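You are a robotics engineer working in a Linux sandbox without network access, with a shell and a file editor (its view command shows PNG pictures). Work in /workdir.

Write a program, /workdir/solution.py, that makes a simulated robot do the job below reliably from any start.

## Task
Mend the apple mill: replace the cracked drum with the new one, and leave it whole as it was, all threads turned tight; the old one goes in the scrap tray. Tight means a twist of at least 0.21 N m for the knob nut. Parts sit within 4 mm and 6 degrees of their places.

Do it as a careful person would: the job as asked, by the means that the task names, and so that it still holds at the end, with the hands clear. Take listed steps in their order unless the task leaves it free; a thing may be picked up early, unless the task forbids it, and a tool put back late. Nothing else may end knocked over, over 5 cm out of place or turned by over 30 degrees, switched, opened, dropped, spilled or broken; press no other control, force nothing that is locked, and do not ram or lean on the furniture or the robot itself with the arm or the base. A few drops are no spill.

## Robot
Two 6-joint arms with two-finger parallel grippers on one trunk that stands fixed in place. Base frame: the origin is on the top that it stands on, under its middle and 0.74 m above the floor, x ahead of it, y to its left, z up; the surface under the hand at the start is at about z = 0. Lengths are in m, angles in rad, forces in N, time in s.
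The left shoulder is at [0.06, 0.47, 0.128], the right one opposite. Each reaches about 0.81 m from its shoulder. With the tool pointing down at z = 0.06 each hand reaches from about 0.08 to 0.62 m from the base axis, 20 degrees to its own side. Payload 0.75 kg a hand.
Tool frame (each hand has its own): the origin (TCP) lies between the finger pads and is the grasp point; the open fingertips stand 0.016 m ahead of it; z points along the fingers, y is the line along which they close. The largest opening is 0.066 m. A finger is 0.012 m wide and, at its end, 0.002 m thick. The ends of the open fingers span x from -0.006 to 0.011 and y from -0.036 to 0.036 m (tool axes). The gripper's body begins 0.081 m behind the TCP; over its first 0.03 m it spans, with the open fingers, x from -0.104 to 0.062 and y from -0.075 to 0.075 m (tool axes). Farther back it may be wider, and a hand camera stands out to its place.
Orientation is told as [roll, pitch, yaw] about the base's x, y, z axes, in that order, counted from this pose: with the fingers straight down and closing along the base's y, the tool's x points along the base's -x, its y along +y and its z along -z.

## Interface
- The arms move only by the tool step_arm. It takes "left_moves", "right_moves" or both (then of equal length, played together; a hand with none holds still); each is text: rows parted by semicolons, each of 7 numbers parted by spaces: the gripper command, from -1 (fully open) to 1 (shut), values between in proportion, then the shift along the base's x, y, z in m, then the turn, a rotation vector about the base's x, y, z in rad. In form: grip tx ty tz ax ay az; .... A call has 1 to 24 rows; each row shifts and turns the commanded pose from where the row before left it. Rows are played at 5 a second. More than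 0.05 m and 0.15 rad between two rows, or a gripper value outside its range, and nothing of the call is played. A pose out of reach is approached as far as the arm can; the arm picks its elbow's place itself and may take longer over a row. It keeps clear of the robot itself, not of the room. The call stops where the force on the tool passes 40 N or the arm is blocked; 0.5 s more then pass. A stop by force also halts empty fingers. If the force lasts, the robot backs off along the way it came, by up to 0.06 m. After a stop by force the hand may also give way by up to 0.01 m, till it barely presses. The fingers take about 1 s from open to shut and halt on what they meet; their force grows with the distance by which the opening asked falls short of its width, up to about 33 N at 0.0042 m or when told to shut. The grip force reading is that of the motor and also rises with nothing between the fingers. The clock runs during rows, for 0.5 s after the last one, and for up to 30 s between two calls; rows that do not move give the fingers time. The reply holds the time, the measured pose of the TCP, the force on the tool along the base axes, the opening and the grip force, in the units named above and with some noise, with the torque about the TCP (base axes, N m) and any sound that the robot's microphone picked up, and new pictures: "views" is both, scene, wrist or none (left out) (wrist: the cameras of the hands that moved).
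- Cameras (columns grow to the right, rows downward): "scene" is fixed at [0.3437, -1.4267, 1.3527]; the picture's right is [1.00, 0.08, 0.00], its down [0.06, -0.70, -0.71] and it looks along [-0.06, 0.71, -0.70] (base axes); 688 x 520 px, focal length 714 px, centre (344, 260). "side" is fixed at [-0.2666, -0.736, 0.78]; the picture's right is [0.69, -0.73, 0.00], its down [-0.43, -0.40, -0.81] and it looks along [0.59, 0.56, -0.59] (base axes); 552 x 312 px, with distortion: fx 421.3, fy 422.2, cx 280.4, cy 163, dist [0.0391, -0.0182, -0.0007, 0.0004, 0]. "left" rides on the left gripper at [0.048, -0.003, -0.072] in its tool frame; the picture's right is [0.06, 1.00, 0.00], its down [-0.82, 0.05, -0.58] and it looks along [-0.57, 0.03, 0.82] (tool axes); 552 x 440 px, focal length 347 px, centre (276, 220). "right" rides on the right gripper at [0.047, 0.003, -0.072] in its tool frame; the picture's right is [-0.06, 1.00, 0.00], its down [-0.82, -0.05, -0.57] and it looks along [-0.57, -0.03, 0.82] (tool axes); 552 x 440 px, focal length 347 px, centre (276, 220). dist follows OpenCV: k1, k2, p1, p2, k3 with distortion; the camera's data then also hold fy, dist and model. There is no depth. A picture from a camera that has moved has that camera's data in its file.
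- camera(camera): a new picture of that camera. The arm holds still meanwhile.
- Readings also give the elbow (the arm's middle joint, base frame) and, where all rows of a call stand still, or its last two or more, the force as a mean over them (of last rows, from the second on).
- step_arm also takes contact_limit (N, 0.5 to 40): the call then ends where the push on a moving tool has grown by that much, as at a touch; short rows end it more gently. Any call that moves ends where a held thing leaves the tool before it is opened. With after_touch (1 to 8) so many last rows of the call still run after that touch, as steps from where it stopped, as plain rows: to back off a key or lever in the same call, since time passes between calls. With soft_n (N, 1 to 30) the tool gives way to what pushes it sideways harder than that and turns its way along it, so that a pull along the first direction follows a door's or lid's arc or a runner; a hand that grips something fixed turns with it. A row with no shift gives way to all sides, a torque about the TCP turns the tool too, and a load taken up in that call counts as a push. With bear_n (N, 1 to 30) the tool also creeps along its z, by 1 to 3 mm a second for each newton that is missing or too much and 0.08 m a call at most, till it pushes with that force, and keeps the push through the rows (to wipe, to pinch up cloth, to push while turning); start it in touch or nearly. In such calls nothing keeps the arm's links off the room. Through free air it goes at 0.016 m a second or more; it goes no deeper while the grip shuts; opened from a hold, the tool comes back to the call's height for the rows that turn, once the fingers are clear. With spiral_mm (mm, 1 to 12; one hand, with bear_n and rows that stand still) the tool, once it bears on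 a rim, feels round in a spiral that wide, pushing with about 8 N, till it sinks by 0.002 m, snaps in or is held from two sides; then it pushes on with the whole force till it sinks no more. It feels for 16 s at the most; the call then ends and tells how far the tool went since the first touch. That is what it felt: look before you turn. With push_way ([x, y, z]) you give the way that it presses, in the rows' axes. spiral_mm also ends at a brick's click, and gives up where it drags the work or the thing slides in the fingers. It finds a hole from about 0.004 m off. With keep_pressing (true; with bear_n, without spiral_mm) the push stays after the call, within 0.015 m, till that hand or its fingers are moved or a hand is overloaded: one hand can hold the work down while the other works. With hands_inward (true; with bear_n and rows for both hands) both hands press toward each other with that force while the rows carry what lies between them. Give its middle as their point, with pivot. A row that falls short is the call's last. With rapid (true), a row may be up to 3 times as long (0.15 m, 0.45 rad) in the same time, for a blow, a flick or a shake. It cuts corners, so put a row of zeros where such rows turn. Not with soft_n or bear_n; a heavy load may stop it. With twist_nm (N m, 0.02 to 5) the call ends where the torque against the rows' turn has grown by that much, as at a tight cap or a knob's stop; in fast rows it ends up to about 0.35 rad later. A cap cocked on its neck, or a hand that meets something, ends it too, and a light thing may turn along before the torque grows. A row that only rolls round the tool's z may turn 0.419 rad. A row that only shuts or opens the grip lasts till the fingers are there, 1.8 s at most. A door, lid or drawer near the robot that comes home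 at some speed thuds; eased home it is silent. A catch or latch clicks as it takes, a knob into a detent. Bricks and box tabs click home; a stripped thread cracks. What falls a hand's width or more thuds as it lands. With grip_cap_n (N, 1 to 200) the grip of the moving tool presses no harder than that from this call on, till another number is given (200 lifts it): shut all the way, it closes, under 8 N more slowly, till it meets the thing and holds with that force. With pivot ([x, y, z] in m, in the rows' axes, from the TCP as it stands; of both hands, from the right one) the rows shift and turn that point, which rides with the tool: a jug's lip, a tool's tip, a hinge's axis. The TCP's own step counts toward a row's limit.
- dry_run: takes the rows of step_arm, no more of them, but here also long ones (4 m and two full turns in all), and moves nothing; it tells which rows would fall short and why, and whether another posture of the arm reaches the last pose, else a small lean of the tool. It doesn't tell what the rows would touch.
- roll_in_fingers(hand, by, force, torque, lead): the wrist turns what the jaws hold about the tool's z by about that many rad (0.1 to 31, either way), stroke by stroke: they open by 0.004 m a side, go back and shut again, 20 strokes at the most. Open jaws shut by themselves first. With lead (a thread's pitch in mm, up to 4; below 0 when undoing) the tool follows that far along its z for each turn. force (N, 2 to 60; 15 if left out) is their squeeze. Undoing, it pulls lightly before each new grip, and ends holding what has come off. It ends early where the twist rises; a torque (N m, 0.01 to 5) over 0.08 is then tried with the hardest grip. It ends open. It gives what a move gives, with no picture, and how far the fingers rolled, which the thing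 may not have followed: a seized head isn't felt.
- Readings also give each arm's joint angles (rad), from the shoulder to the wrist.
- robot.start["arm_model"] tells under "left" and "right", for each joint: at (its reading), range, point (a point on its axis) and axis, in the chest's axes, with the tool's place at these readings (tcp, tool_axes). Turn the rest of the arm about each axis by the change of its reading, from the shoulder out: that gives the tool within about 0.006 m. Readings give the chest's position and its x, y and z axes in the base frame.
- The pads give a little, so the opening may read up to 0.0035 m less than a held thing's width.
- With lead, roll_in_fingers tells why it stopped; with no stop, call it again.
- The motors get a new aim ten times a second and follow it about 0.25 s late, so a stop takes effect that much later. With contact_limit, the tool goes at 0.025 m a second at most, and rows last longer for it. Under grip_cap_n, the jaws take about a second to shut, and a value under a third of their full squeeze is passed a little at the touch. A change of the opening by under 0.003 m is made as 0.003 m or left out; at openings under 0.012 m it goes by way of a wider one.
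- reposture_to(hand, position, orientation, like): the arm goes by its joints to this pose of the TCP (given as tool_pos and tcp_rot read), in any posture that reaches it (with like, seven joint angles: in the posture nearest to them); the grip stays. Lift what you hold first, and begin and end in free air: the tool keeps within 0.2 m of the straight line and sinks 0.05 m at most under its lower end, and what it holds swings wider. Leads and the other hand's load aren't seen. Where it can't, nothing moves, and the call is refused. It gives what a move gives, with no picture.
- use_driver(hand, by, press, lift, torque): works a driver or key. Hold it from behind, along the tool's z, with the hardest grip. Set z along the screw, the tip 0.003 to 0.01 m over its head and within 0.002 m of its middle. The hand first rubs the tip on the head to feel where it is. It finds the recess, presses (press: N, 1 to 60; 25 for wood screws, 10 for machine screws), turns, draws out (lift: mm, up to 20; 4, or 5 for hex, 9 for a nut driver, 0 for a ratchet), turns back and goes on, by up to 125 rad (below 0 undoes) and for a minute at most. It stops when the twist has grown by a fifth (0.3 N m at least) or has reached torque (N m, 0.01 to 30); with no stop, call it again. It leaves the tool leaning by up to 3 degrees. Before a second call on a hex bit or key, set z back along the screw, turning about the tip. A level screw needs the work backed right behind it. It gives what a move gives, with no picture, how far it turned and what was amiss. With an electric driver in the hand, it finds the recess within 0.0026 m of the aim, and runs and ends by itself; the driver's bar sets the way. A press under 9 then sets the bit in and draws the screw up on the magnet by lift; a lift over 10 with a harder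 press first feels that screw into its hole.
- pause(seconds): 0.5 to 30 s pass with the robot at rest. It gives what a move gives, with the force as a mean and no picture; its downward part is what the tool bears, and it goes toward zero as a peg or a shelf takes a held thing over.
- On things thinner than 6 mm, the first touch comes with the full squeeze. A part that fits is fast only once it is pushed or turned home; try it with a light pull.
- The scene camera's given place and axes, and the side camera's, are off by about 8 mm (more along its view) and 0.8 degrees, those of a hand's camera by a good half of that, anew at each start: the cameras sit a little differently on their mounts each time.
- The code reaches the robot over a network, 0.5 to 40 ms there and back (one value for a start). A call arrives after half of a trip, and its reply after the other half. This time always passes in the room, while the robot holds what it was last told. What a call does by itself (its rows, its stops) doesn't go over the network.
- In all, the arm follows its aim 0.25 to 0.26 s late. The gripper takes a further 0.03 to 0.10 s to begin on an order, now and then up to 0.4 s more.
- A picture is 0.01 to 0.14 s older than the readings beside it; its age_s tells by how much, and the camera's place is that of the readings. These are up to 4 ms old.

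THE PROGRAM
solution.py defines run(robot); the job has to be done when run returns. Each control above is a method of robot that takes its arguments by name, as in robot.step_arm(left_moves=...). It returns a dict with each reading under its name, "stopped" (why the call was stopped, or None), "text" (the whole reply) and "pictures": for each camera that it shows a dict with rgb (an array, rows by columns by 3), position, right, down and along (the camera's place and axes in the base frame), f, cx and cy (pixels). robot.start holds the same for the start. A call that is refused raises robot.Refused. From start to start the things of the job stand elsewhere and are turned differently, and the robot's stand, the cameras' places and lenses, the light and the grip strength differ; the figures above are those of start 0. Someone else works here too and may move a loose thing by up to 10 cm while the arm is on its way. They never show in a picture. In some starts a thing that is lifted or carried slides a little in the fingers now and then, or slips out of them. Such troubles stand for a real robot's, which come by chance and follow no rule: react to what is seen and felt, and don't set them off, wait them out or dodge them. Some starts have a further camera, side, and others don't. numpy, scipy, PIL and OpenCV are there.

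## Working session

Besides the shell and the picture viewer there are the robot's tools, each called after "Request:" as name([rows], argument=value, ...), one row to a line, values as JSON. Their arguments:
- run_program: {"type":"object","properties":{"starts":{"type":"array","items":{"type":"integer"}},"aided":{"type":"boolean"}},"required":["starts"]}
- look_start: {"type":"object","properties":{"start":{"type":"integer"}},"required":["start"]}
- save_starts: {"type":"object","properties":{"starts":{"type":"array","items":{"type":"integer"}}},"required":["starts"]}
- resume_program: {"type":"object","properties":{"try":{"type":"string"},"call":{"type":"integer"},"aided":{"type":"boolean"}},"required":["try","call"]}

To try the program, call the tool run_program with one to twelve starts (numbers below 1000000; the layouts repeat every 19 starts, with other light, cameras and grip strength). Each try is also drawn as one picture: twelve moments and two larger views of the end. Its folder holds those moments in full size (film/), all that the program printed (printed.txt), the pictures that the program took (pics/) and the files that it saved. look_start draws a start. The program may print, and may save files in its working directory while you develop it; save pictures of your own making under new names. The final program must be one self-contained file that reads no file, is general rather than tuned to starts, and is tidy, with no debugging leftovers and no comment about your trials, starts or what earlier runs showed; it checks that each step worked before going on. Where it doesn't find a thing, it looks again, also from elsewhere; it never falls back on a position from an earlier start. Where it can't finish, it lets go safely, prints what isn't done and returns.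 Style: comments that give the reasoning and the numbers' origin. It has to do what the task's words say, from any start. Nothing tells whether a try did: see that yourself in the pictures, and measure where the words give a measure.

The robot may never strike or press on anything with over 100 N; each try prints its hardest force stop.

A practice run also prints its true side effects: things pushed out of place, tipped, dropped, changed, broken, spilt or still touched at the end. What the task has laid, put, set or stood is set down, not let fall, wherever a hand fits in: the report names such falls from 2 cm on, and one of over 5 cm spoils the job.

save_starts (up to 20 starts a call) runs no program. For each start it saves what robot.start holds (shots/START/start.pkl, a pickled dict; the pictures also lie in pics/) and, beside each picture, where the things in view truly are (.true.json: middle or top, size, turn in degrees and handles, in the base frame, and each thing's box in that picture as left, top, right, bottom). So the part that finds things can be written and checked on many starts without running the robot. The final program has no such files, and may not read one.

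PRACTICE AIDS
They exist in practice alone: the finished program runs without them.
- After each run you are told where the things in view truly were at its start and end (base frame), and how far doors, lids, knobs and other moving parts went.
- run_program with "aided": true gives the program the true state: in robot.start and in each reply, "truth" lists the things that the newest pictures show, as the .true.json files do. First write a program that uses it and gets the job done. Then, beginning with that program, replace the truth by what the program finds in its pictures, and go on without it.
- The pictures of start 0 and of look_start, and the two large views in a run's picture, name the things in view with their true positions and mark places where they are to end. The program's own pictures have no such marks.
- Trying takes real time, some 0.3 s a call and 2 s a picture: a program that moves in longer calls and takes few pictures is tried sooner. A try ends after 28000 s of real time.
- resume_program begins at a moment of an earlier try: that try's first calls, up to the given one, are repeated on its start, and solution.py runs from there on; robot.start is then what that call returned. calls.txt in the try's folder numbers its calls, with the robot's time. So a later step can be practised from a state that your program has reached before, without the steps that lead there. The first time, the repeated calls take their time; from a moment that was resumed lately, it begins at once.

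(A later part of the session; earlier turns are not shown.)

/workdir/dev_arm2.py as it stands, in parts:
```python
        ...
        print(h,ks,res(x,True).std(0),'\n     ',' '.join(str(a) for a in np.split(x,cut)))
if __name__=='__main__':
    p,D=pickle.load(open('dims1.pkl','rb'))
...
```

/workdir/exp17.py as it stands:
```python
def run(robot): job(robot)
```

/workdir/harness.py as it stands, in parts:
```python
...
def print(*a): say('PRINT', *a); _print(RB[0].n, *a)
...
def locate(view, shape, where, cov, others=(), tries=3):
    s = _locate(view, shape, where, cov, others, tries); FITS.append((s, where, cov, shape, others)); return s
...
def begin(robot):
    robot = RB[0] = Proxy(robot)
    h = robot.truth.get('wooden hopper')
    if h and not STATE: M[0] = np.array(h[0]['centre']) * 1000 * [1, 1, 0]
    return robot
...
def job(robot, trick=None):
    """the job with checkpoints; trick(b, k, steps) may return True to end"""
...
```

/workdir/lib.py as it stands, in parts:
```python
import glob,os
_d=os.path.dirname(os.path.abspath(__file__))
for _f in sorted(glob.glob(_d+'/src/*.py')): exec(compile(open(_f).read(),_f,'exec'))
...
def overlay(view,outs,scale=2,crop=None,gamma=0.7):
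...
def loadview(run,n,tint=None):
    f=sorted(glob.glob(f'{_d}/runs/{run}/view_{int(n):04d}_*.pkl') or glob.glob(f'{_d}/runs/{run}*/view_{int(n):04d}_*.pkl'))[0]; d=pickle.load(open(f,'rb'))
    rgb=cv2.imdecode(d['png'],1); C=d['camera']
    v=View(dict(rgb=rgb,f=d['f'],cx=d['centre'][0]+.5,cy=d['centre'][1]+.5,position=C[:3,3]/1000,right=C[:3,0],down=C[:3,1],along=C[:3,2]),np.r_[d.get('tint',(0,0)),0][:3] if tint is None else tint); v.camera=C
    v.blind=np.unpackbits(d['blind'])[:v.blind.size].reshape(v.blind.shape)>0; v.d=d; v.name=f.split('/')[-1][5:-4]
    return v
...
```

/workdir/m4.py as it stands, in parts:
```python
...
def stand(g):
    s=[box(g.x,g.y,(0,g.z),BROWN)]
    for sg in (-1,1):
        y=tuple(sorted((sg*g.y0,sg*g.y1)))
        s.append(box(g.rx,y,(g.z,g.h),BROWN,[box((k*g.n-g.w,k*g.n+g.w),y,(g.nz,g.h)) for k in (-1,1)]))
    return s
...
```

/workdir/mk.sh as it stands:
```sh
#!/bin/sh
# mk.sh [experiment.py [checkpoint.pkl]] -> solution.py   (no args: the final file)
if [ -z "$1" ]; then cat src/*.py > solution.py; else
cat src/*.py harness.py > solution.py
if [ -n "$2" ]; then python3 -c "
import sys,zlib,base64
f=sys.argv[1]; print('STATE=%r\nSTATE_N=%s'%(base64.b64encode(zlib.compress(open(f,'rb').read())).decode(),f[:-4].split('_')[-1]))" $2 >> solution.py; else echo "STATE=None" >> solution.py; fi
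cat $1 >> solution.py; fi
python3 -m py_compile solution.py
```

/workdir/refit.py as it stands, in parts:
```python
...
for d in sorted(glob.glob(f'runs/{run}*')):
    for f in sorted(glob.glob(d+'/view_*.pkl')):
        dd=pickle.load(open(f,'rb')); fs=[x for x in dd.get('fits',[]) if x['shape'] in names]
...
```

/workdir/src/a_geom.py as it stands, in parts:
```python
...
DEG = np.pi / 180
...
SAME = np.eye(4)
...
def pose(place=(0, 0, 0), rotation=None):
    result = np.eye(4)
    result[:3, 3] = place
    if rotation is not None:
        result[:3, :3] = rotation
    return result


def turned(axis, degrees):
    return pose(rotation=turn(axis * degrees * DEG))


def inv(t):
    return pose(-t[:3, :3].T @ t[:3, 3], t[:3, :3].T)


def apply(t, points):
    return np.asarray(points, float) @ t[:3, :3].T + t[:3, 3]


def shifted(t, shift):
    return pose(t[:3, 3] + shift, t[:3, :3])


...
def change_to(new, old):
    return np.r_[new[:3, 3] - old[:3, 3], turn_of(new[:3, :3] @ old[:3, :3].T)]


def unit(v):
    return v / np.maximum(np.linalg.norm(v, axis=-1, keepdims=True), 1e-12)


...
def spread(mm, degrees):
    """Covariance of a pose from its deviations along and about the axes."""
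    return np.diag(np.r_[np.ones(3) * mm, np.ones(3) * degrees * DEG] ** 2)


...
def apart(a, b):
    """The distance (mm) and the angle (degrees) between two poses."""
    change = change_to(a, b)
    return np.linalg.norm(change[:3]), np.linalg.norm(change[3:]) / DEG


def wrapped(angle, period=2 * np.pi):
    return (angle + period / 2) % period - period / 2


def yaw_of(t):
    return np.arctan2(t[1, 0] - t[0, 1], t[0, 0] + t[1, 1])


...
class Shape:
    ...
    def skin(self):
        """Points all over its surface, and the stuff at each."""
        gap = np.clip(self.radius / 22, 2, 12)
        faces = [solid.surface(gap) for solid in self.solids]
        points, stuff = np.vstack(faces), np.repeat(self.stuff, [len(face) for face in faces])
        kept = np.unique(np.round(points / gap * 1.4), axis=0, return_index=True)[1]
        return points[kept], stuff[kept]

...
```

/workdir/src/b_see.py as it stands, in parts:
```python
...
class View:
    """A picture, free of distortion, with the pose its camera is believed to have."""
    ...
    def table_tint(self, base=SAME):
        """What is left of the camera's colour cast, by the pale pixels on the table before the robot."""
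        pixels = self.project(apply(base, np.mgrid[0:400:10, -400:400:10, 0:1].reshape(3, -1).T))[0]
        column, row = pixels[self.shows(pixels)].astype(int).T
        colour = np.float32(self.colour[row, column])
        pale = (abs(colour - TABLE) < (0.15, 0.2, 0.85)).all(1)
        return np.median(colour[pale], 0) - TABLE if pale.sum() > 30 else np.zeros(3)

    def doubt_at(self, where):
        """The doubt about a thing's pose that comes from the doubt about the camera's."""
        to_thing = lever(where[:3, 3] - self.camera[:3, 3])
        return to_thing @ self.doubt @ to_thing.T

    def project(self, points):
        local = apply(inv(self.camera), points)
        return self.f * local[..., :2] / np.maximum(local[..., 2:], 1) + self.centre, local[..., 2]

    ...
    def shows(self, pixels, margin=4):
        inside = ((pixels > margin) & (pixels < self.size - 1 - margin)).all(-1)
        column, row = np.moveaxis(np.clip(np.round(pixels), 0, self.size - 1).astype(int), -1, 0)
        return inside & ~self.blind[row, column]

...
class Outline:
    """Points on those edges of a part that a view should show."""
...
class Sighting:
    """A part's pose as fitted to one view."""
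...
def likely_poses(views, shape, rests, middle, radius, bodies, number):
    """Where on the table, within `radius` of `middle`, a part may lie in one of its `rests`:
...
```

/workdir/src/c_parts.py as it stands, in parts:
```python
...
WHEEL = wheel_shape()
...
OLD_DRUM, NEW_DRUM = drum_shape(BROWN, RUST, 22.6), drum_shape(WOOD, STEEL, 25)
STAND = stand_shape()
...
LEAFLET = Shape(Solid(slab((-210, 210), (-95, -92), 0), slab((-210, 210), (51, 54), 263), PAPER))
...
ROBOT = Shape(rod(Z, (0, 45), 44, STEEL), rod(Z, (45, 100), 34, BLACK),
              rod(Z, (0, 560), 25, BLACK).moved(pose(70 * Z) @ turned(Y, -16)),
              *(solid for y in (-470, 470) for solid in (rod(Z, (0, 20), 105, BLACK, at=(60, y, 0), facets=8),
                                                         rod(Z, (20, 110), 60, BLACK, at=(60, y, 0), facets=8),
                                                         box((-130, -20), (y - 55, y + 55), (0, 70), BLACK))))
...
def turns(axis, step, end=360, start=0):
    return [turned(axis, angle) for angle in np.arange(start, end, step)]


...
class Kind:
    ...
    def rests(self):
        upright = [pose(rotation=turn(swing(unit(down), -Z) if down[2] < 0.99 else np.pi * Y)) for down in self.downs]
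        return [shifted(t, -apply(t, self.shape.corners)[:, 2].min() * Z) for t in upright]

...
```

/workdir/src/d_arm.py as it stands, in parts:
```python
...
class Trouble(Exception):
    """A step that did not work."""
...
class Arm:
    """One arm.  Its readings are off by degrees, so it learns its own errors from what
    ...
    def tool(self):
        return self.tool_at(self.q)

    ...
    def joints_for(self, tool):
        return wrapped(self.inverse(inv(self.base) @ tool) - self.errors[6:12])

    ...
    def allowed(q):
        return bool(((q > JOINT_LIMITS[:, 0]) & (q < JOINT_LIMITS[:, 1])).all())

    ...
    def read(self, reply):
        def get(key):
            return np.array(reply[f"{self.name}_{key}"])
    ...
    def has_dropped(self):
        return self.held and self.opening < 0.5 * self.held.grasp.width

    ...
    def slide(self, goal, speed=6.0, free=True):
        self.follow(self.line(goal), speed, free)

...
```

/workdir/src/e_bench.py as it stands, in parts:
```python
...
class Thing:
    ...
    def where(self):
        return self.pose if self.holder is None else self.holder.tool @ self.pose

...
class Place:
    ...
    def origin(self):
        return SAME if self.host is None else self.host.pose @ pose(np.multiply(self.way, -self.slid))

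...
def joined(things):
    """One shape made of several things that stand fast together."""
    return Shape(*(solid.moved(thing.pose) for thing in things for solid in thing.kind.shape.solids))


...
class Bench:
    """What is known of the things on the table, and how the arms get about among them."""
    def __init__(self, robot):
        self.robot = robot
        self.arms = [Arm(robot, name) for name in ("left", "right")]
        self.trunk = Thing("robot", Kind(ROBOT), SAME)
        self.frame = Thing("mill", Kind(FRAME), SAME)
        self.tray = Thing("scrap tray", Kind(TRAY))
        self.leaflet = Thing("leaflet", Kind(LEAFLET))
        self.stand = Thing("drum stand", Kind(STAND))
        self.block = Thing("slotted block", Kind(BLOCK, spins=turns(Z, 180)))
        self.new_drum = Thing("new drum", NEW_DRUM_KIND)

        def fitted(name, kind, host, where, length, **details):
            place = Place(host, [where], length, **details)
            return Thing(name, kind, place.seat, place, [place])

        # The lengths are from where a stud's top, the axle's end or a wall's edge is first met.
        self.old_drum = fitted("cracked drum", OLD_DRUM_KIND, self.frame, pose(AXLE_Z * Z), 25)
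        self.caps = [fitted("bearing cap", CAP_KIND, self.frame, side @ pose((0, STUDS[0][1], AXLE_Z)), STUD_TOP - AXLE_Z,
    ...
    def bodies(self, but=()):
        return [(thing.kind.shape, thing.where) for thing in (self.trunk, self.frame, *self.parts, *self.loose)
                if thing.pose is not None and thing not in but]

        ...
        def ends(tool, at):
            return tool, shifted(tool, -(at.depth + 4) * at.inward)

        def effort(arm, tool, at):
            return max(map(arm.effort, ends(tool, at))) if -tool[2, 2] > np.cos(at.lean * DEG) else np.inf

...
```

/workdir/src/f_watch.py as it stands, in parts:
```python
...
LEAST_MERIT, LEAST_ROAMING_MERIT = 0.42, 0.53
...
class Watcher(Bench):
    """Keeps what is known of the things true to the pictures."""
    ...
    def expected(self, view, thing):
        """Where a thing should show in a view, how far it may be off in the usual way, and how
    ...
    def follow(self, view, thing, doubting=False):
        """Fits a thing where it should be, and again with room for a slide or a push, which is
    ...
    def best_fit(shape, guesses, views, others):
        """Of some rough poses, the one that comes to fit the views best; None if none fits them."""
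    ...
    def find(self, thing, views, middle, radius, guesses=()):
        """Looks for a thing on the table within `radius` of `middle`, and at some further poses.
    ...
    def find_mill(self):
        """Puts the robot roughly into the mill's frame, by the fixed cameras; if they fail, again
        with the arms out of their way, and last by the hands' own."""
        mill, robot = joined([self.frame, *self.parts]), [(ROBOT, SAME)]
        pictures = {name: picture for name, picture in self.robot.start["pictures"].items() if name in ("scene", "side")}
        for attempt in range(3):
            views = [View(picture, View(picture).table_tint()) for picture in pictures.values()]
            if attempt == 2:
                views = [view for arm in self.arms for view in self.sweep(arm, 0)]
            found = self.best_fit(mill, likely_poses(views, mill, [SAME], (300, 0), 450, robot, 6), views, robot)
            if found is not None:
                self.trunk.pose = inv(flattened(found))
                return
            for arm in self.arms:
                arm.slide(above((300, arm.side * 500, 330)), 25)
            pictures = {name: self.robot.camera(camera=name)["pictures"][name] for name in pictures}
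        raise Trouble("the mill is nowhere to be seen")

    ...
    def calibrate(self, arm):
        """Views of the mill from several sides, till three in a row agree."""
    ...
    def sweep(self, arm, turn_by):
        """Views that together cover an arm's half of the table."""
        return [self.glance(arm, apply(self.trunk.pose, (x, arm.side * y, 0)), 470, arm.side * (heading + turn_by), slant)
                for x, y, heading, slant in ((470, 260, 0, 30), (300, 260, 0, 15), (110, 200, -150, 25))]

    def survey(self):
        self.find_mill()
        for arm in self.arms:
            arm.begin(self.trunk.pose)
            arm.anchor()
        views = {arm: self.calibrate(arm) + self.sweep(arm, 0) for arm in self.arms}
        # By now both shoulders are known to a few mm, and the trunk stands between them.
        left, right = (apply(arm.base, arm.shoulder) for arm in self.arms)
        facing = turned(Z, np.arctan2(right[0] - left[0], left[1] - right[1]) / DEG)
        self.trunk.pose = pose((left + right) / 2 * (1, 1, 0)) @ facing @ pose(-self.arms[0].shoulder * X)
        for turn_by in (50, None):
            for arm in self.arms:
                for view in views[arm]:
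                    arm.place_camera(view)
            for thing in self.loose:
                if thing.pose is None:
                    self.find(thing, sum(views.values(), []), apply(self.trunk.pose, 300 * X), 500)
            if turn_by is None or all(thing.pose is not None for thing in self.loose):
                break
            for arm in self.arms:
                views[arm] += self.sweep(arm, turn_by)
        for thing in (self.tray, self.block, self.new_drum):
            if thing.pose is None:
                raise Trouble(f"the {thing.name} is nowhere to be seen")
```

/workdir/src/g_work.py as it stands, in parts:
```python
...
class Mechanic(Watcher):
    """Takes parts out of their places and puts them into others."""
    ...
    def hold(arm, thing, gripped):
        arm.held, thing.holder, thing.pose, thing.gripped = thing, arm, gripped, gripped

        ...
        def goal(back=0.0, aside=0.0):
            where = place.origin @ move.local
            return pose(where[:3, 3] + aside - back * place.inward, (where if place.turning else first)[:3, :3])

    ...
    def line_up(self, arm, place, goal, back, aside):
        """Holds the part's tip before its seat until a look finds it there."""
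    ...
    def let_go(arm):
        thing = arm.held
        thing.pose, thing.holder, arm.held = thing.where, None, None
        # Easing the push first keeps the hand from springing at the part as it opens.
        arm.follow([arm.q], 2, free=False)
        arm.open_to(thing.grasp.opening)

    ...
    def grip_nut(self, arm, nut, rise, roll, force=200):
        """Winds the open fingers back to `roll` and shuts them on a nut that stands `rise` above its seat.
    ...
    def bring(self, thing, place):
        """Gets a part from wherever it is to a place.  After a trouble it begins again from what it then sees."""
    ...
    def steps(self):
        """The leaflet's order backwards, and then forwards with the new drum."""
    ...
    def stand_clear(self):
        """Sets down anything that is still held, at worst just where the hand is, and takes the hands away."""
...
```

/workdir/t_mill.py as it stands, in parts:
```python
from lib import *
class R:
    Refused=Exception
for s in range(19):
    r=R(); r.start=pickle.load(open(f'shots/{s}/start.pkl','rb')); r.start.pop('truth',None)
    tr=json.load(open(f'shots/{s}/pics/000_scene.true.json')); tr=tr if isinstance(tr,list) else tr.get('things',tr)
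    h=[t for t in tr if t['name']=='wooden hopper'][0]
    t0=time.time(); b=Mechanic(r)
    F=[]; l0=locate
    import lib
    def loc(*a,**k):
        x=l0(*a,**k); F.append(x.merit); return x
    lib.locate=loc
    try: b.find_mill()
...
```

```bash
cd /workdir && cat > t_survey.py <<'E'
from lib import *
import lib,sys
class R:
    Refused=Exception
run=sys.argv[1]
for d in sorted(glob.glob(f'runs/{run}_start*')):
    s=int(d.split('start')[1]); fs=sorted(glob.glob(d+'/view_*.pkl'))[:12]
    if len(fs)<12: continue
    r=R(); r.start=pickle.load(open(f'shots/{s%19}/start.pkl','rb')); b=Mechanic(r)
    tr=json.load(open(f'shots/{s%19}/pics/000_scene.true.json')); tr=tr if isinstance(tr,list) else tr.get('things',tr)
    m=np.array([t for t in tr if t['name']=='wooden hopper'][0]['centre'])*1000*[1,1,0]
    b.trunk.pose=pose(-m); views=[loadview(d[5:],f.split('_')[-2]) for f in fs]
    for v in views: v.doubt=v.d['doubt']
    out=[]
    for th in b.loose:
        F=[]; l0=lib.locate
        def loc(*a,**k):
            x=l0(*a,**k); F.append(x.merit); return x
        lib.locate=loc; ok=b.find(th,views,apply(b.trunk.pose,300*X),500); lib.locate=l0
        F=np.sort(np.reshape(F,(-1,3)).mean(1))[::-1]
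        t=[t for t in tr if th.name.split()[-1] in t['name'] and (th is not b.new_drum or 'new' in t['name']) and 'centre' in t]
        if not ok: out.append(f'{th.name}: NO {F[:2]}'); continue
        e=(apply(th.pose,th.kind.shape.middle)+m-np.array(t[0]['centre'])*1000).round(0) if t else th.pose[:3,3].round(0)
        out.append(f'{th.name.split()[-1]} {e} y{yaw_of(th.pose)/DEG:.0f} {F[:2]}')
    print(s,' | '.join(out),flush=True)
E
timeout 560 python3 t_survey.py 036 | head -30
```

```text
1 tray [ 3.  0. -0.] y0 [0.81 0.79] | leaflet [-24.  -2.  -2.] y-88 [0.66 0.48] | stand [-1.  1.  0.] y34 [0.69 0.68] | block [1. 1. 0.] y0 [0.64 0.41] | drum [ 1.  1. -2.] y-58 [0.63 0.46]
10 tray [-2.  0. -1.] y180 [0.81 0.79] | leaflet [ 318. -291.   -0.] y-101 [0.45 0.34] | stand [ 0. -0.  0.] y0 [0.76 0.76] | block [ -23. -260.   -0.] y-0 [0.69 0.52] | drum [-1. -1. -1.] y-172 [0.63 0.43]
11 tray [ 0.  3. -0.] y-0 [0.79 0.78] | leaflet [-30.  -4.  -2.] y-93 [0.55 0.41] | stand [1. 0. 0.] y-0 [0.83 0.82] | block [0. 1. 0.] y0 [0.53 0.43] | drum [-1. -0. -1.] y97 [0.74 0.51]
12 tray [ 1.  0. -0.] y0 [0.82 0.82] | leaflet [-21.  -6.  -2.] y-75 [0.67 0.52] | stand [0. 2. 0.] y-0 [0.82 0.81] | block [-1.  0.  0.] y0 [0.65 0.44] | drum [ 0. -0. -2.] y-14 [0.65 0.44]
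13 tray [ 3.  2. -1.] y-180 [0.78 0.77] | leaflet [-23.  -1.  -2.] y-89 [0.72 0.42] | stand [1. 2. 0.] y-180 [0.74 0.73] | block [-1.  0.  0.] y-0 [0.45 0.39] | drum [-0.  1.  1.] y80 [0.62 0.43]
2 tray [ 5.  2. -0.] y-179 [0.83 0.81] | leaflet [ 334. -347.    0.] y-90 [0.54 0.31] | stand [0. 0. 0.] y-25 [0.78 0.77] | block [-1.  0.  0.] y0 [0.5  0.43] | drum [-0.  2. -2.] y114 [0.57 0.45]
3 tray [ 4.  1. -0.] y0 [0.81 0.8 ] | leaflet [-24.   6.  -2.] y-107 [0.56 0.32] | stand [-0. -0.  0.] y0 [0.73 0.73] | block [ 0. -1.  0.] y-0 [0.67 0.46] | drum [-0.  0. -2.] y158 [0.69 0.52]
4 tray [ 1.  0. -1.] y-180 [0.82 0.82] | leaflet [ 297. -376.    0.] y-93 [0.69 0.64] | stand [ 0. -1.  0.] y-0 [0.83 0.83] | block [ 0. -1.  0.] y0 [0.56 0.45] | drum [-1.  1. -1.] y-15 [0.66 0.46]
5 tray [ 1.  2. -1.] y180 [0.78 0.78] | leaflet [-26.   1.  -2.] y-90 [0.61 0.43] | stand [ 0. -1.  0.] y180 [0.81 0.8 ] | block [ -25. -262.   -0.] y-0 [0.71 0.55] | drum [-1. -0. -1.] y-35 [0.73 0.52]
6 tray [ 4.  2. -0.] y-180 [0.78 0.77] | leaflet [-23.   2.  -2.] y-96 [0.69 0.43] | stand [-1. -1. -0.] y-171 [0.72 0.72] | block [1. 0. 0.] y0 [0.62 0.47] | drum [-1.  0. -1.] y123 [0.62 0.39]
7 tray [ 0. -0. -0.] y0 [0.8 0.8] | leaflet [-22.   4.  -2.] y-105 [0.58 0.41] | stand [-1.  0.  0.] y2 [0.74 0.74] | block [ 0. -0.  0.] y-0 [0.68 0.54] | drum [-0.  1. -2.] y-124 [0.65 0.46]
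9 tray [ 4.  1. -0.] y-180 [0.8 0.8] | leaflet [-22.   2.  -2.] y-97 [0.6  0.39] | stand [-1.  1. -0.] y-180 [0.72 0.72] | block [ 0. -0.  0.] y0 [0.44 0.44] | drum [-0. -0. -1.] y-124 [0.62 0.4 ]
```

```bash
cd /workdir && cat > t.py <<'E'
from lib import *
import lib
class R: Refused=Exception
r=R(); r.start=pickle.load(open(f'shots/11/start.pkl','rb')); b=Mechanic(r)
mill=joined([b.frame,*b.parts]); robot=[(ROBOT,SAME)]
pics={n:p for n,p in r.start['pictures'].items() if n in('scene','side')}
views=[View(p,View(p).table_tint()) for p in pics.values()]
print(list(pics),[View(p).table_tint() for p in pics.values()])
G=likely_poses(views,mill,[SAME],(300,0),450,robot,6)
ims=[]
for g in G: print(g[:3,3],yaw_of(g)/DEG)
for v in views:
    row=[]
    for yaw in (0,180):
        w=pose((255,-60,0))@turned(Z,yaw)
        tr=json.load(open(f'shots/11/pics/000_scene.true.json')); tr=tr if isinstance(tr,list) else tr.get('things',tr)
        m=np.array([t for t in tr if t['name']=='wooden hopper'][0]['centre'])*1000*[1,1,0]; w=pose(m)@turned(Z,yaw)
        s=locate(v,mill,w,spread([8,8,3],(3,3,7))+v.doubt_at(w),robot); print(yaw,s.merit,s.pose[:3,3]-m)
        c=v.project(m+[0,0,90])[0]; k=90 if v.f>500 else 90
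        row.append(overlay(v,[Outline(v,mill,s.pose,robot)],3,(max(c[0]-k,0),max(c[1]-k,0),max(c[0]-k,0)+2*k,max(c[1]-k,0)+2*k)))
    ims.append(np.hstack(row))
W=max(i.shape[1] for i in ims); Image.fromarray(np.vstack([np.pad(i,((0,0),(0,W-i.shape[1]),(0,0))) for i in ims])).save('v/a.png')
E
python3 t.py | head -20
```

```text
['scene', 'side'] [array([-0.05,  0.08, -0.12]), array([ 0.01,  0.04, -0.28])]
[231.32 -11.89   0.  ] 70.0
[223.2  -28.12   0.  ] 180.0
[206.98 -36.23   0.  ] 29.999999999999996
[198.86 -28.12   0.  ] 130.0
[223.2  -36.23   0.  ] -109.99999999999999
[198.86  20.56   0.  ] -160.00000000000003
0 0.6392074929320862 [-11.94  -6.05 -13.41]
180 0.5161864279873453 [-10.67  -4.63 -14.73]
0 0.43055181980823304 [ -2.3   -7.33 -13.18]
180 0.39065512775355016 [ -2.07  -8.68 -12.45]
```

View /workdir/v/a.png

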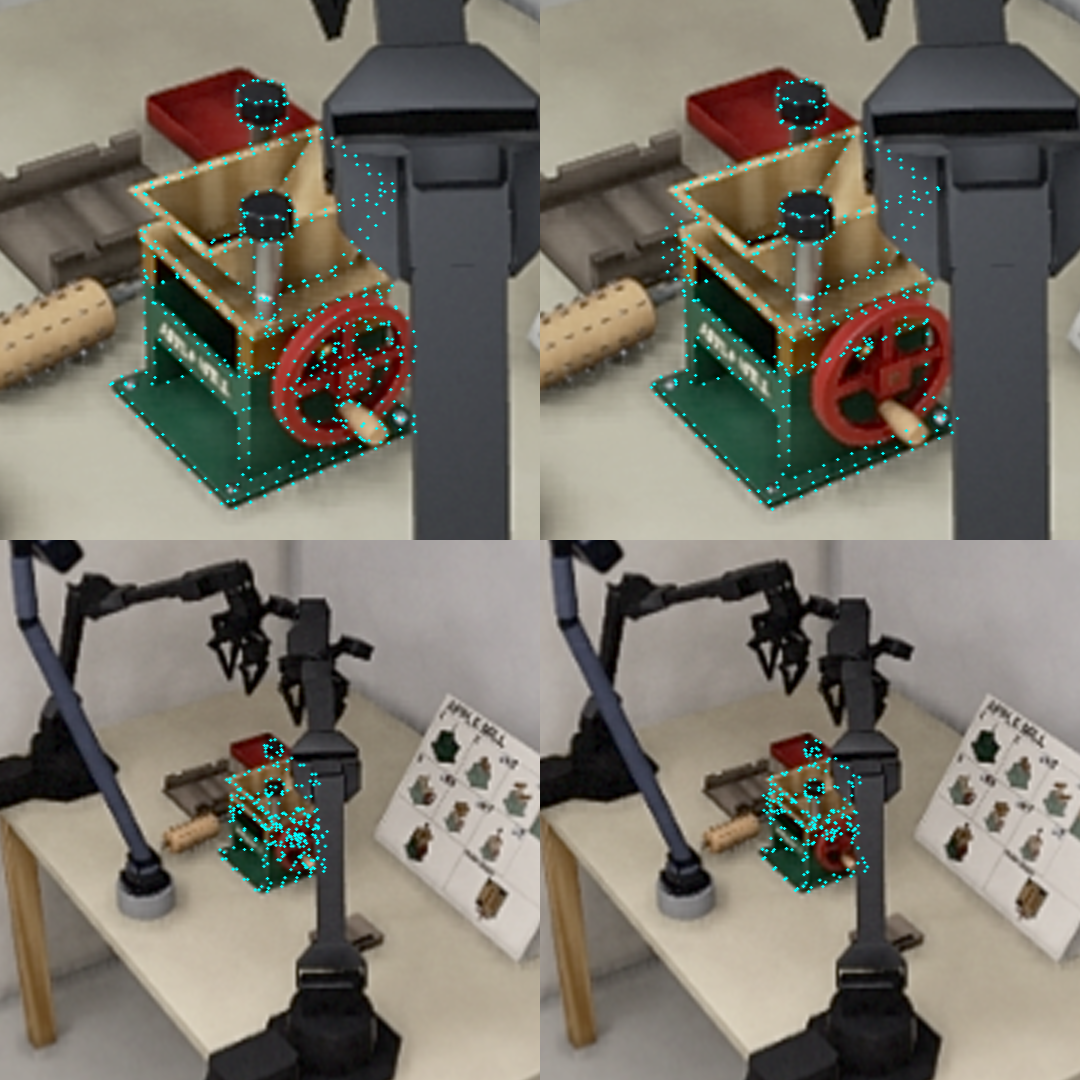

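```bash
cd /workdir && python3 - <<'E'
def sub(f,a,b,n=1):
    s=open(f).read(); assert s.count(a)>=1,(f,a); open(f,'w').write(s.replace(a,b,n))
f='src/f_watch.py'
sub(f,'''            found = self.best_fit(mill, likely_poses(views, mill, [SAME], (300, 0), 450, robot, 6), views, robot)
''','''            guesses = likely_poses(views, mill, [SAME], (300, 0), 450, robot, 6)
            found = self.best_fit(mill, [guess @ side for guess in guesses for side in turns(Z, 90)], views, robot)
''')
sub(f,'''        views = {arm: self.calibrate(arm) + self.sweep(arm, 0) for arm in self.arms}
''','''        for _ in range(2):
            views = {arm: self.calibrate(arm) + self.sweep(arm, 0) for arm in self.arms}
            # But for its wheel, which an arm may have hidden so far, the mill is the same from both ends.
            if any(self.follow(view, self.wheel) for view in sum(views.values(), [])):
                break
            self.trunk.pose = turned(Z, 180) @ self.trunk.pose
        else:
            raise Trouble("the mill's handwheel is nowhere to be seen")
''')
E
python3 t_mill.py | cut -d'[' -f1,2 | head -30
cat > t.py <<'E'
from lib import *
import lib,sys
class R:
    Refused=Exception
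for d in sorted(glob.glob(f'runs/036_start*')):
    s=int(d.split('start')[1]); fs=sorted(glob.glob(d+'/view_*.pkl'))[:12]
    r=R(); r.start=pickle.load(open(f'shots/{s%19}/start.pkl','rb')); b=Mechanic(r)
    views=[loadview(d[5:],f.split('_')[-2]) for f in fs]
    out=[]
    for flip in (0,180):
        o=[]
        for v in views:
            v.doubt=v.d['doubt']; v.camera=turned(Z,flip)@v.d['camera']; w,c,_=b.expected(v,b.wheel)
            o.append(locate(v,WHEEL,w,c,b.bodies([b.wheel])).merit)
        out.append(np.array(o))
    print(s,*out)
E
python3 t.py | head -20
```

```text
0 [-4.67  5.49] -0.0 
 0.16 0.17 0.14 0.62 0.57 0.16 0.18 0.49 0.46] 15.4s
1 [3.41 4.37] 0.2 
 0.18 0.21 0.23 0.15 0.18 0.25 0.23 0.13 0.14] 15.0s
2 [-4.15  8.72] 0.1 
 0.28 0.22 0.15 0.13 0.16 0.25 0.2  0.17 0.19] 14.1s
3 [ 2.66 -1.25] -0.4 
 0.16 0.12 0.17 0.7  0.52 0.14 0.23 0.57 0.45] 16.2s
4 [-5.29  1.48] -0.5 
 0.28 0.16 0.16 0.75 0.55 0.19 0.22 0.64 0.49] 15.8s
5 [ 5.49 11.29] 0.1 
 0.19 0.15 0.2  0.15 0.29 0.18 0.33 0.17 0.27] 14.4s
6 [-3.93 -9.41] 0.3 
 0.41 0.16 0.19 0.19 0.21 0.19 0.15 0.17 0.15] 15.4s
7 [-5.65 -3.71] 0.9 
 0.62 0.54 0.49 0.15 0.22 0.67 0.63 0.17 0.18] 16.2s
8 [-4.53 -9.19] -0.2 
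 0.18 0.15 0.16 0.67 0.59 0.23 0.14 0.57 0.51] 15.2s
9 [4.38 2.47] 0.3 
 0.17 0.52 0.45 0.11 0.17 0.67 0.54 0.14 0.17] 16.2s
10 [-3.15 -8.48] 0.3 
 0.11 0.15 0.13 0.7  0.58 0.18 0.13 0.49 0.56] 18.0s
11 [-12.34  -6.78] -0.4 
 0.39 0.47 0.39 0.13 0.18 0.64 0.42 0.15 0.22] 14.6s
12 [ 4.9  -0.93] 0.1 
 0.19 0.53 0.42 0.2  0.24 0.63 0.58 0.2  0.17] 16.0s
13 [ 1.92 -5.1 ] 0.1 
 0.1  0.14 0.12 0.19 0.2  0.14 0.15 0.12 0.17] 18.1s
14 [-3.82 -4.3 ] -0.4 
 0.52 0.18 0.14 0.19 0.16 0.17 0.21 0.2  0.21] 17.1s
1 [0.47 0.25 0.48 0.   0.   0.   0.68 0.63 0.67 0.   0.53 0.68] [0.03 0.01 0.01 0.   0.04 0.05 0.   0.   0.   0.   0.   0.  ]
10 [0.5  0.14 0.48 0.   0.55 0.58 0.   0.67 0.36 0.   0.68 0.68] [0.01 0.01 0.   0.   0.01 0.   0.   0.   0.   0.   0.   0.  ]
11 [0.67 0.36 0.51 0.   0.   0.   0.5  0.59 0.64 0.   0.   0.64] [0.   0.01 0.   0.   0.06 0.03 0.   0.   0.   0.   0.   0.  ]
12 [0.42 0.25 0.35 0.   0.   0.   0.68 0.63 0.69 0.   0.63 0.67] [0.01 0.01 0.01 0.   0.02 0.03 0.   0.   0.   0.   0.   0.  ]
13 [0.29 0.17 0.43 0.   0.   0.   0.7  0.64 0.69 0.   0.62 0.68] [0.   0.02 0.01 0.   0.03 0.04 0.02 0.   0.   0.   0.   0.  ]
2 [0.41 0.19 0.39 0.   0.   0.   0.73 0.74 0.7  0.   0.71 0.78] [0.01 0.01 0.01 0.   0.03 0.03 0.   0.   0.   0.   0.   0.  ]
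3 [0.35 0.23 0.44 0.   0.   0.   0.82 0.75 0.76 0.   0.77 0.79] [0.   0.01 0.01 0.   0.03 0.02 0.   0.01 0.   0.   0.   0.  ]
4 [0.49 0.48 0.52 0.   0.   0.   0.6  0.61 0.63 0.   0.62 0.68] [0.03 0.01 0.01 0.   0.04 0.04 0.   0.01 0.   0.   0.   0.  ]
5 [0.58 0.13 0.54 0.   0.48 0.58 0.   0.71 0.31 0.   0.82 0.78] [0.   0.01 0.01 0.   0.02 0.02 0.   0.   0.   0.   0.   0.  ]
6 [0.23 0.22 0.37 0.   0.   0.   0.7  0.71 0.72 0.   0.7  0.72] [0.   0.02 0.01 0.   0.02 0.05 0.   0.   0.   0.   0.   0.  ]
7 [0.58 0.14 0.58 0.   0.   0.   0.77 0.72 0.74 0.   0.62 0.76] [0.01 0.02 0.01 0.   0.01 0.04 0.   0.   0.   0.   0.   0.  ]
9 [0.46 0.22 0.41 0.   0.   0.   0.6  0.66 0.7  0.   0.59 0.74] [0.   0.03 0.   0.   0.02 0.04 0.08 0.01 0.   0.   0.   0.  ]
```

```bash
cd /workdir && python3 - <<'E'
def sub(f,a,b,n=1):
    s=open(f).read(); assert s.count(a)>=1,(f,a); open(f,'w').write(s.replace(a,b,n))
f='src/f_watch.py'
sub(f,'''            if any(self.follow(view, self.wheel) for view in sum(views.values(), [])):
''','''            if any(locate(view, WHEEL, *self.expected(view, self.wheel)[:2], self.bodies([self.wheel])).merit > LEAST_MERIT
                   for view in sum(views.values(), [])):
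''')
E
cat > fake.py <<'E'
"""logic-only fake: python3 fake.py LAYOUT SEED [p_drop p_move]; exercises planning + recovery code paths"""
import sys,traceback,glob,json,pickle,time
exec(open('lib.py').read().replace("os.path.dirname(os.path.abspath(__file__))","'/workdir'"))
class R: Refused=KeyError
def world(s):
    r=R(); r.start=pickle.load(open(f'shots/{s}/start.pkl','rb')); b=Mechanic(r); T={}
    for f in glob.glob(f'shots/{s}/pics/*.true.json'):
        tr=json.load(open(f))
        for t in (tr if isinstance(tr,list) else tr.get('things',tr)):
            if 'centre' in t: T[t['name']]=t
    m=np.array(T['wooden hopper']['centre'])*1000*[1,1,0]; b.trunk.pose=pose(-m)
    def at(t,shape,dy,z=0):
        w=turned(Z,t['yaw']+dy); return pose((np.array(t['centre'])*1000-m-apply(w,shape.middle))*(1,1,0)+z*Z)@w
    get=lambda k:next((t for n,t in T.items() if k in n),None)
    b.tray.pose=pose((175,260,0)); b.block.pose=pose((-25,-262,0))
    b.stand.pose=at(get('stand'),STAND,90); d=get('new drum'); b.new_drum.pose=at(d,NEW_DRUM,90,d['centre'][2]*1000)@turned(Y,11.25)
    lf=get('leaflet'); b.leaflet.pose=at(lf,LEAFLET,0) if lf else pose((330,-340,0))@turned(Z,-90)
    if abs(wrapped(yaw_of(b.leaflet.pose)+np.pi/2))>1: b.leaflet.pose=b.leaflet.pose@turned(Z,round((-90-yaw_of(b.leaflet.pose)/DEG)/90)*90)
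    for a in b.arms: a.begin(b.trunk.pose); a.mount_mark=1
    return b
N=[0]; V=False
def say(*a):
    if V: print(N[0],*a)
def simulate(s,seed,pd,pm,only=None):
    b=world(s); rng=np.random.default_rng(seed); W={t:t.pose.copy() for t in (*b.parts,*b.loose,b.frame)}; H={}; ev=[]; N[0]=0
    Arm.friction=lambda s,q:(np.zeros(6),np.ones(6)*1e-6); Arm.anchor=lambda s:setattr(s,'aim',s.q)
    def free(t,w):
        pts=np.vstack([apply(W[o],o.kind.shape.skin[0]) for o in W if o is not t and not (o.place and o.place.host is t)]+[apply(b.trunk.pose,ROBOT.skin[0])]); pts=pts[pts[:,2]<200]
        return cKDTree(pts[:,:2]).query(apply(w,t.kind.shape.skin[0])[:,:2])[0].min()>8
    def play(arm,aims,**o):
        N[0]+=1; arm.aim=aims[-1]; arm.q=aims[-1].copy(); assert arm.allowed(arm.q),('limits',arm.q)
        if arm.grip<1: arm.opening=(1-arm.grip)*33; H.pop(arm,None)
        elif arm not in H:
            t=CURT[0]; near=apart(W[t],t.pose)[0]<5 and not arm.held; arm.opening=t.grasp.width if near else 0
            if near: H[arm]=(t,inv(arm.tool)@W[t])
        if arm in H:
            t,rel=H[arm]; w=arm.tool@rel; low=apply(w,t.kind.shape.corners)[:,2].min(); back=max(-low,0)*Z
            if t.place and arm.held:
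                a=min((t.place.origin@l-w)[:3,3]@t.place.inward for l in t.place.poses)
                if a<0: back=a*t.place.inward
            if back.any(): arm.q=arm.joints_for(shifted(arm.tool,back))
            W[t]=arm.tool@rel
            if arm.held and not t.place and len(aims)>5 and rng.random()<pd and (only is None or only in t.name):
                for _ in range(300):
                    k=rng.integers(len(t.kind.rests)); w=pose(W[t][:3,3]*(1,1,0)+rng.normal(size=3)*(50,50,0))@turned(Z,rng.uniform(0,360))@t.kind.rests[k]
                    if free(t,w): W[t]=w; del H[arm]; arm.opening=0; ev.append(f'drop {t.name} r{k}'); say(ev[-1],w[:3,3]); break
        if len(aims)>5 and rng.random()<pm:
            c=[t for t in W if (t.kind.ways or t is b.block) and not t.holder and not t.place and t not in [h[0] for h in H.values()]]; t=c[rng.integers(len(c))]
            for _ in range(50):
                d=unit(rng.normal(size=3)*(1,1,0))*rng.uniform(30,100); w=shifted(W[t],d)
                if free(t,w) and np.linalg.norm((arm.tool-W[t])[:3,3])>150:
                    for o in W:
                        if o.place and o.place.host is t and not o.holder: W[o]=shifted(W[o],d)
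                    W[t]=w; ev.append(f'move {t.name}'); say(ev[-1],w[:3,3]); break
        if arm.has_dropped(): raise Trouble(f"the {arm.held.name} has slipped out of the fingers")
    Arm.play=play
    class Vw(View):
        def __init__(s,arm): s.f,s.centre,s.size,s.camera,s.doubt,s.joints=347,np.array([276,220.]),np.array([552,440]),arm.tool@arm.mount,spread(.5,.1),arm.q; s.blind=np.zeros((440,552),bool); s.looks=np.full((1,440,552),255,np.uint8)
        def table_tint(s,*a): return np.zeros(3)
    def look(arm): N[0]+=1; return Vw(arm)
    Arm.look=look; Watcher.sight_mill=lambda *a:True
    def vis(view,t):
        p,d=view.project(apply(W[t],t.kind.shape.skin[0][::7])); return (view.shows(p)&(d>20)).mean()>.1
    def loc(view,shape,where,cov,others=(),tries=3):
        for t in W:
            if t.kind.shape is shape and vis(view,t):
                for tw in t.kind.twins:
                    c=change_to(W[t]@tw,where)
                    if c@np.linalg.solve(cov+spread(.5,.5),c)<16: return Sighting(W[t]@tw,spread(.2,.2),None,None,.9,100)
        return Sighting(where,cov,None,None,.1,5)
    def likely(views,shape,rests,middle,radius,bodies,number): return [W[t] for t in W if t.kind.shape is shape and np.linalg.norm((W[t][:3,3]-middle)[:2])<radius and not any(sh is shape and apart(w,W[t])[0]<8 for sh,w in bodies)]
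    globals().update(locate=loc,likely_poses=likely)
    CURT=[None]
    def unscrew(s,arm,nut):
        s.grip_nut(arm,nut,0,0); W[nut]=arm.tool@inv(nut.grasp.tool); H[arm]=(nut,inv(nut.grasp.tool)); s.hold(arm,nut,inv(nut.grasp.tool))
    def start_thread(s,arm,place,goal):
        n=arm.held; s.line_up(arm,place,goal,place.depth+5,0); arm.slide(goal(8)@inv(n.pose)); s.let_go(arm)
    def screw(s,arm,nut): W[nut]=nut.pose=nut.place.seat; nut.tight=True
    Mechanic.unscrew,Mechanic.start_thread,Mechanic.screw=unscrew,start_thread,screw
    ch=CH
    def choose(s,t,p):
        r=ch(s,t,p)
        if r and t.holder: ev.append('%s>%s'%(t.name.split()[-1],p.host.name.split()[-1] if p.host else 'table')) if p.host is not CURT[1].host else None
        if r: say(' choose',t.name,p.host and p.host.name,r.arm.name,'e %.1f %.1f'%(r.arm.effort(t.where@r.grasp.tool),r.arm.effort(p.origin@r.local@r.twin@r.grasp.tool)))
        return r
    Bench.choose=choose
    try:
        for k,(t,p) in enumerate(b.steps()):
            CURT[:]=t,p; say('STEP',k,t.name); b.bring(t,p)
        b.stand_clear(); res='DONE'
    except Trouble as e:
        res=f'FAIL {k} {e}: {LAST[0]}'; b.stand_clear()
    except Exception: res='CRASH '+traceback.format_exc()[-700:]
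    return f'{s} {seed} {res} n={N[0]} {ev}'
CH=Bench.choose; LAST=['']; _p=print
def print(*a):
    if a and str(a[0]).startswith('Trying'): LAST[0]=a[0]; V and _p(N[0],*a)
    else: _p(*a,flush=True)
if __name__=='__main__':
    a=sys.argv[1:]; L=range(19) if a[0]=='all' else list(map(int,a[0].split(','))); V=len(L)==1
    for s in L: t0=time.time(); print(simulate(s,int(a[1])+s,float(a[2]),float(a[3]),*a[4:]),'%.0fs'%(time.time()-t0))
E
timeout 300 python3 fake.py 0 0 0 0 | head -70
```

```text
0 STEP 0 knob nut
0  choose knob nut None right e 2.1 0.0
12  choose knob nut None right e 3.6 0.0
27 STEP 1 knob nut
27  choose knob nut None right e 0.0 0.0
37  choose knob nut None right e 0.0 0.0
51 STEP 2 hopper
51  choose hopper None left e 0.7 0.4
62  choose hopper None left e 1.1 0.4
77 STEP 3 handwheel
77  choose handwheel slotted block right e 0.0 0.2
88  choose handwheel slotted block right e 0.0 0.2
104 STEP 4 spacer ring
104  choose spacer ring slotted block right e 0.6 1.0
113  choose spacer ring slotted block right e 0.6 1.0
128 STEP 5 bearing cap
128  choose bearing cap None right e 0.4 0.4
138  choose bearing cap None right e 0.6 0.4
152 STEP 6 bearing cap
152  choose bearing cap None right e 0.4 0.4
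161  choose bearing cap None right e 0.4 0.4
175 STEP 7 cracked drum
175  choose cracked drum scrap tray left e 0.6 0.4
186  choose cracked drum scrap tray left e 0.6 0.4
201 STEP 8 new drum
201  choose new drum mill right e 0.5 1.5
212  choose new drum mill right e 0.6 1.5
227 STEP 9 bearing cap
227  choose bearing cap mill right e 0.4 0.4
237  choose bearing cap mill right e 0.4 0.4
259 STEP 10 bearing cap
259  choose bearing cap mill right e 0.4 0.4
268  choose bearing cap mill right e 0.4 0.4
290 STEP 11 spacer ring
290  choose spacer ring new drum right e 1.0 0.6
299  choose spacer ring new drum right e 1.0 0.6
318 STEP 12 handwheel
318  choose handwheel new drum right e 0.2 0.0
327  choose handwheel new drum right e 0.2 0.0
344 STEP 13 hopper
344  choose hopper mill left e 0.4 0.7
355  choose hopper mill left e 0.4 0.7
372 STEP 14 knob nut
372  choose knob nut mill right e 0.0 2.1
383  choose knob nut mill right e 0.0 2.1
395 STEP 15 knob nut
395  choose knob nut mill right e 0.0 0.0
404  choose knob nut mill right e 0.0 0.0
0 0 DONE n=417 [] 11s
```

```bash
cd /workdir
./mk.sh exp17.py && cp -r src src_ctx8a
```

```text
(no output)
```

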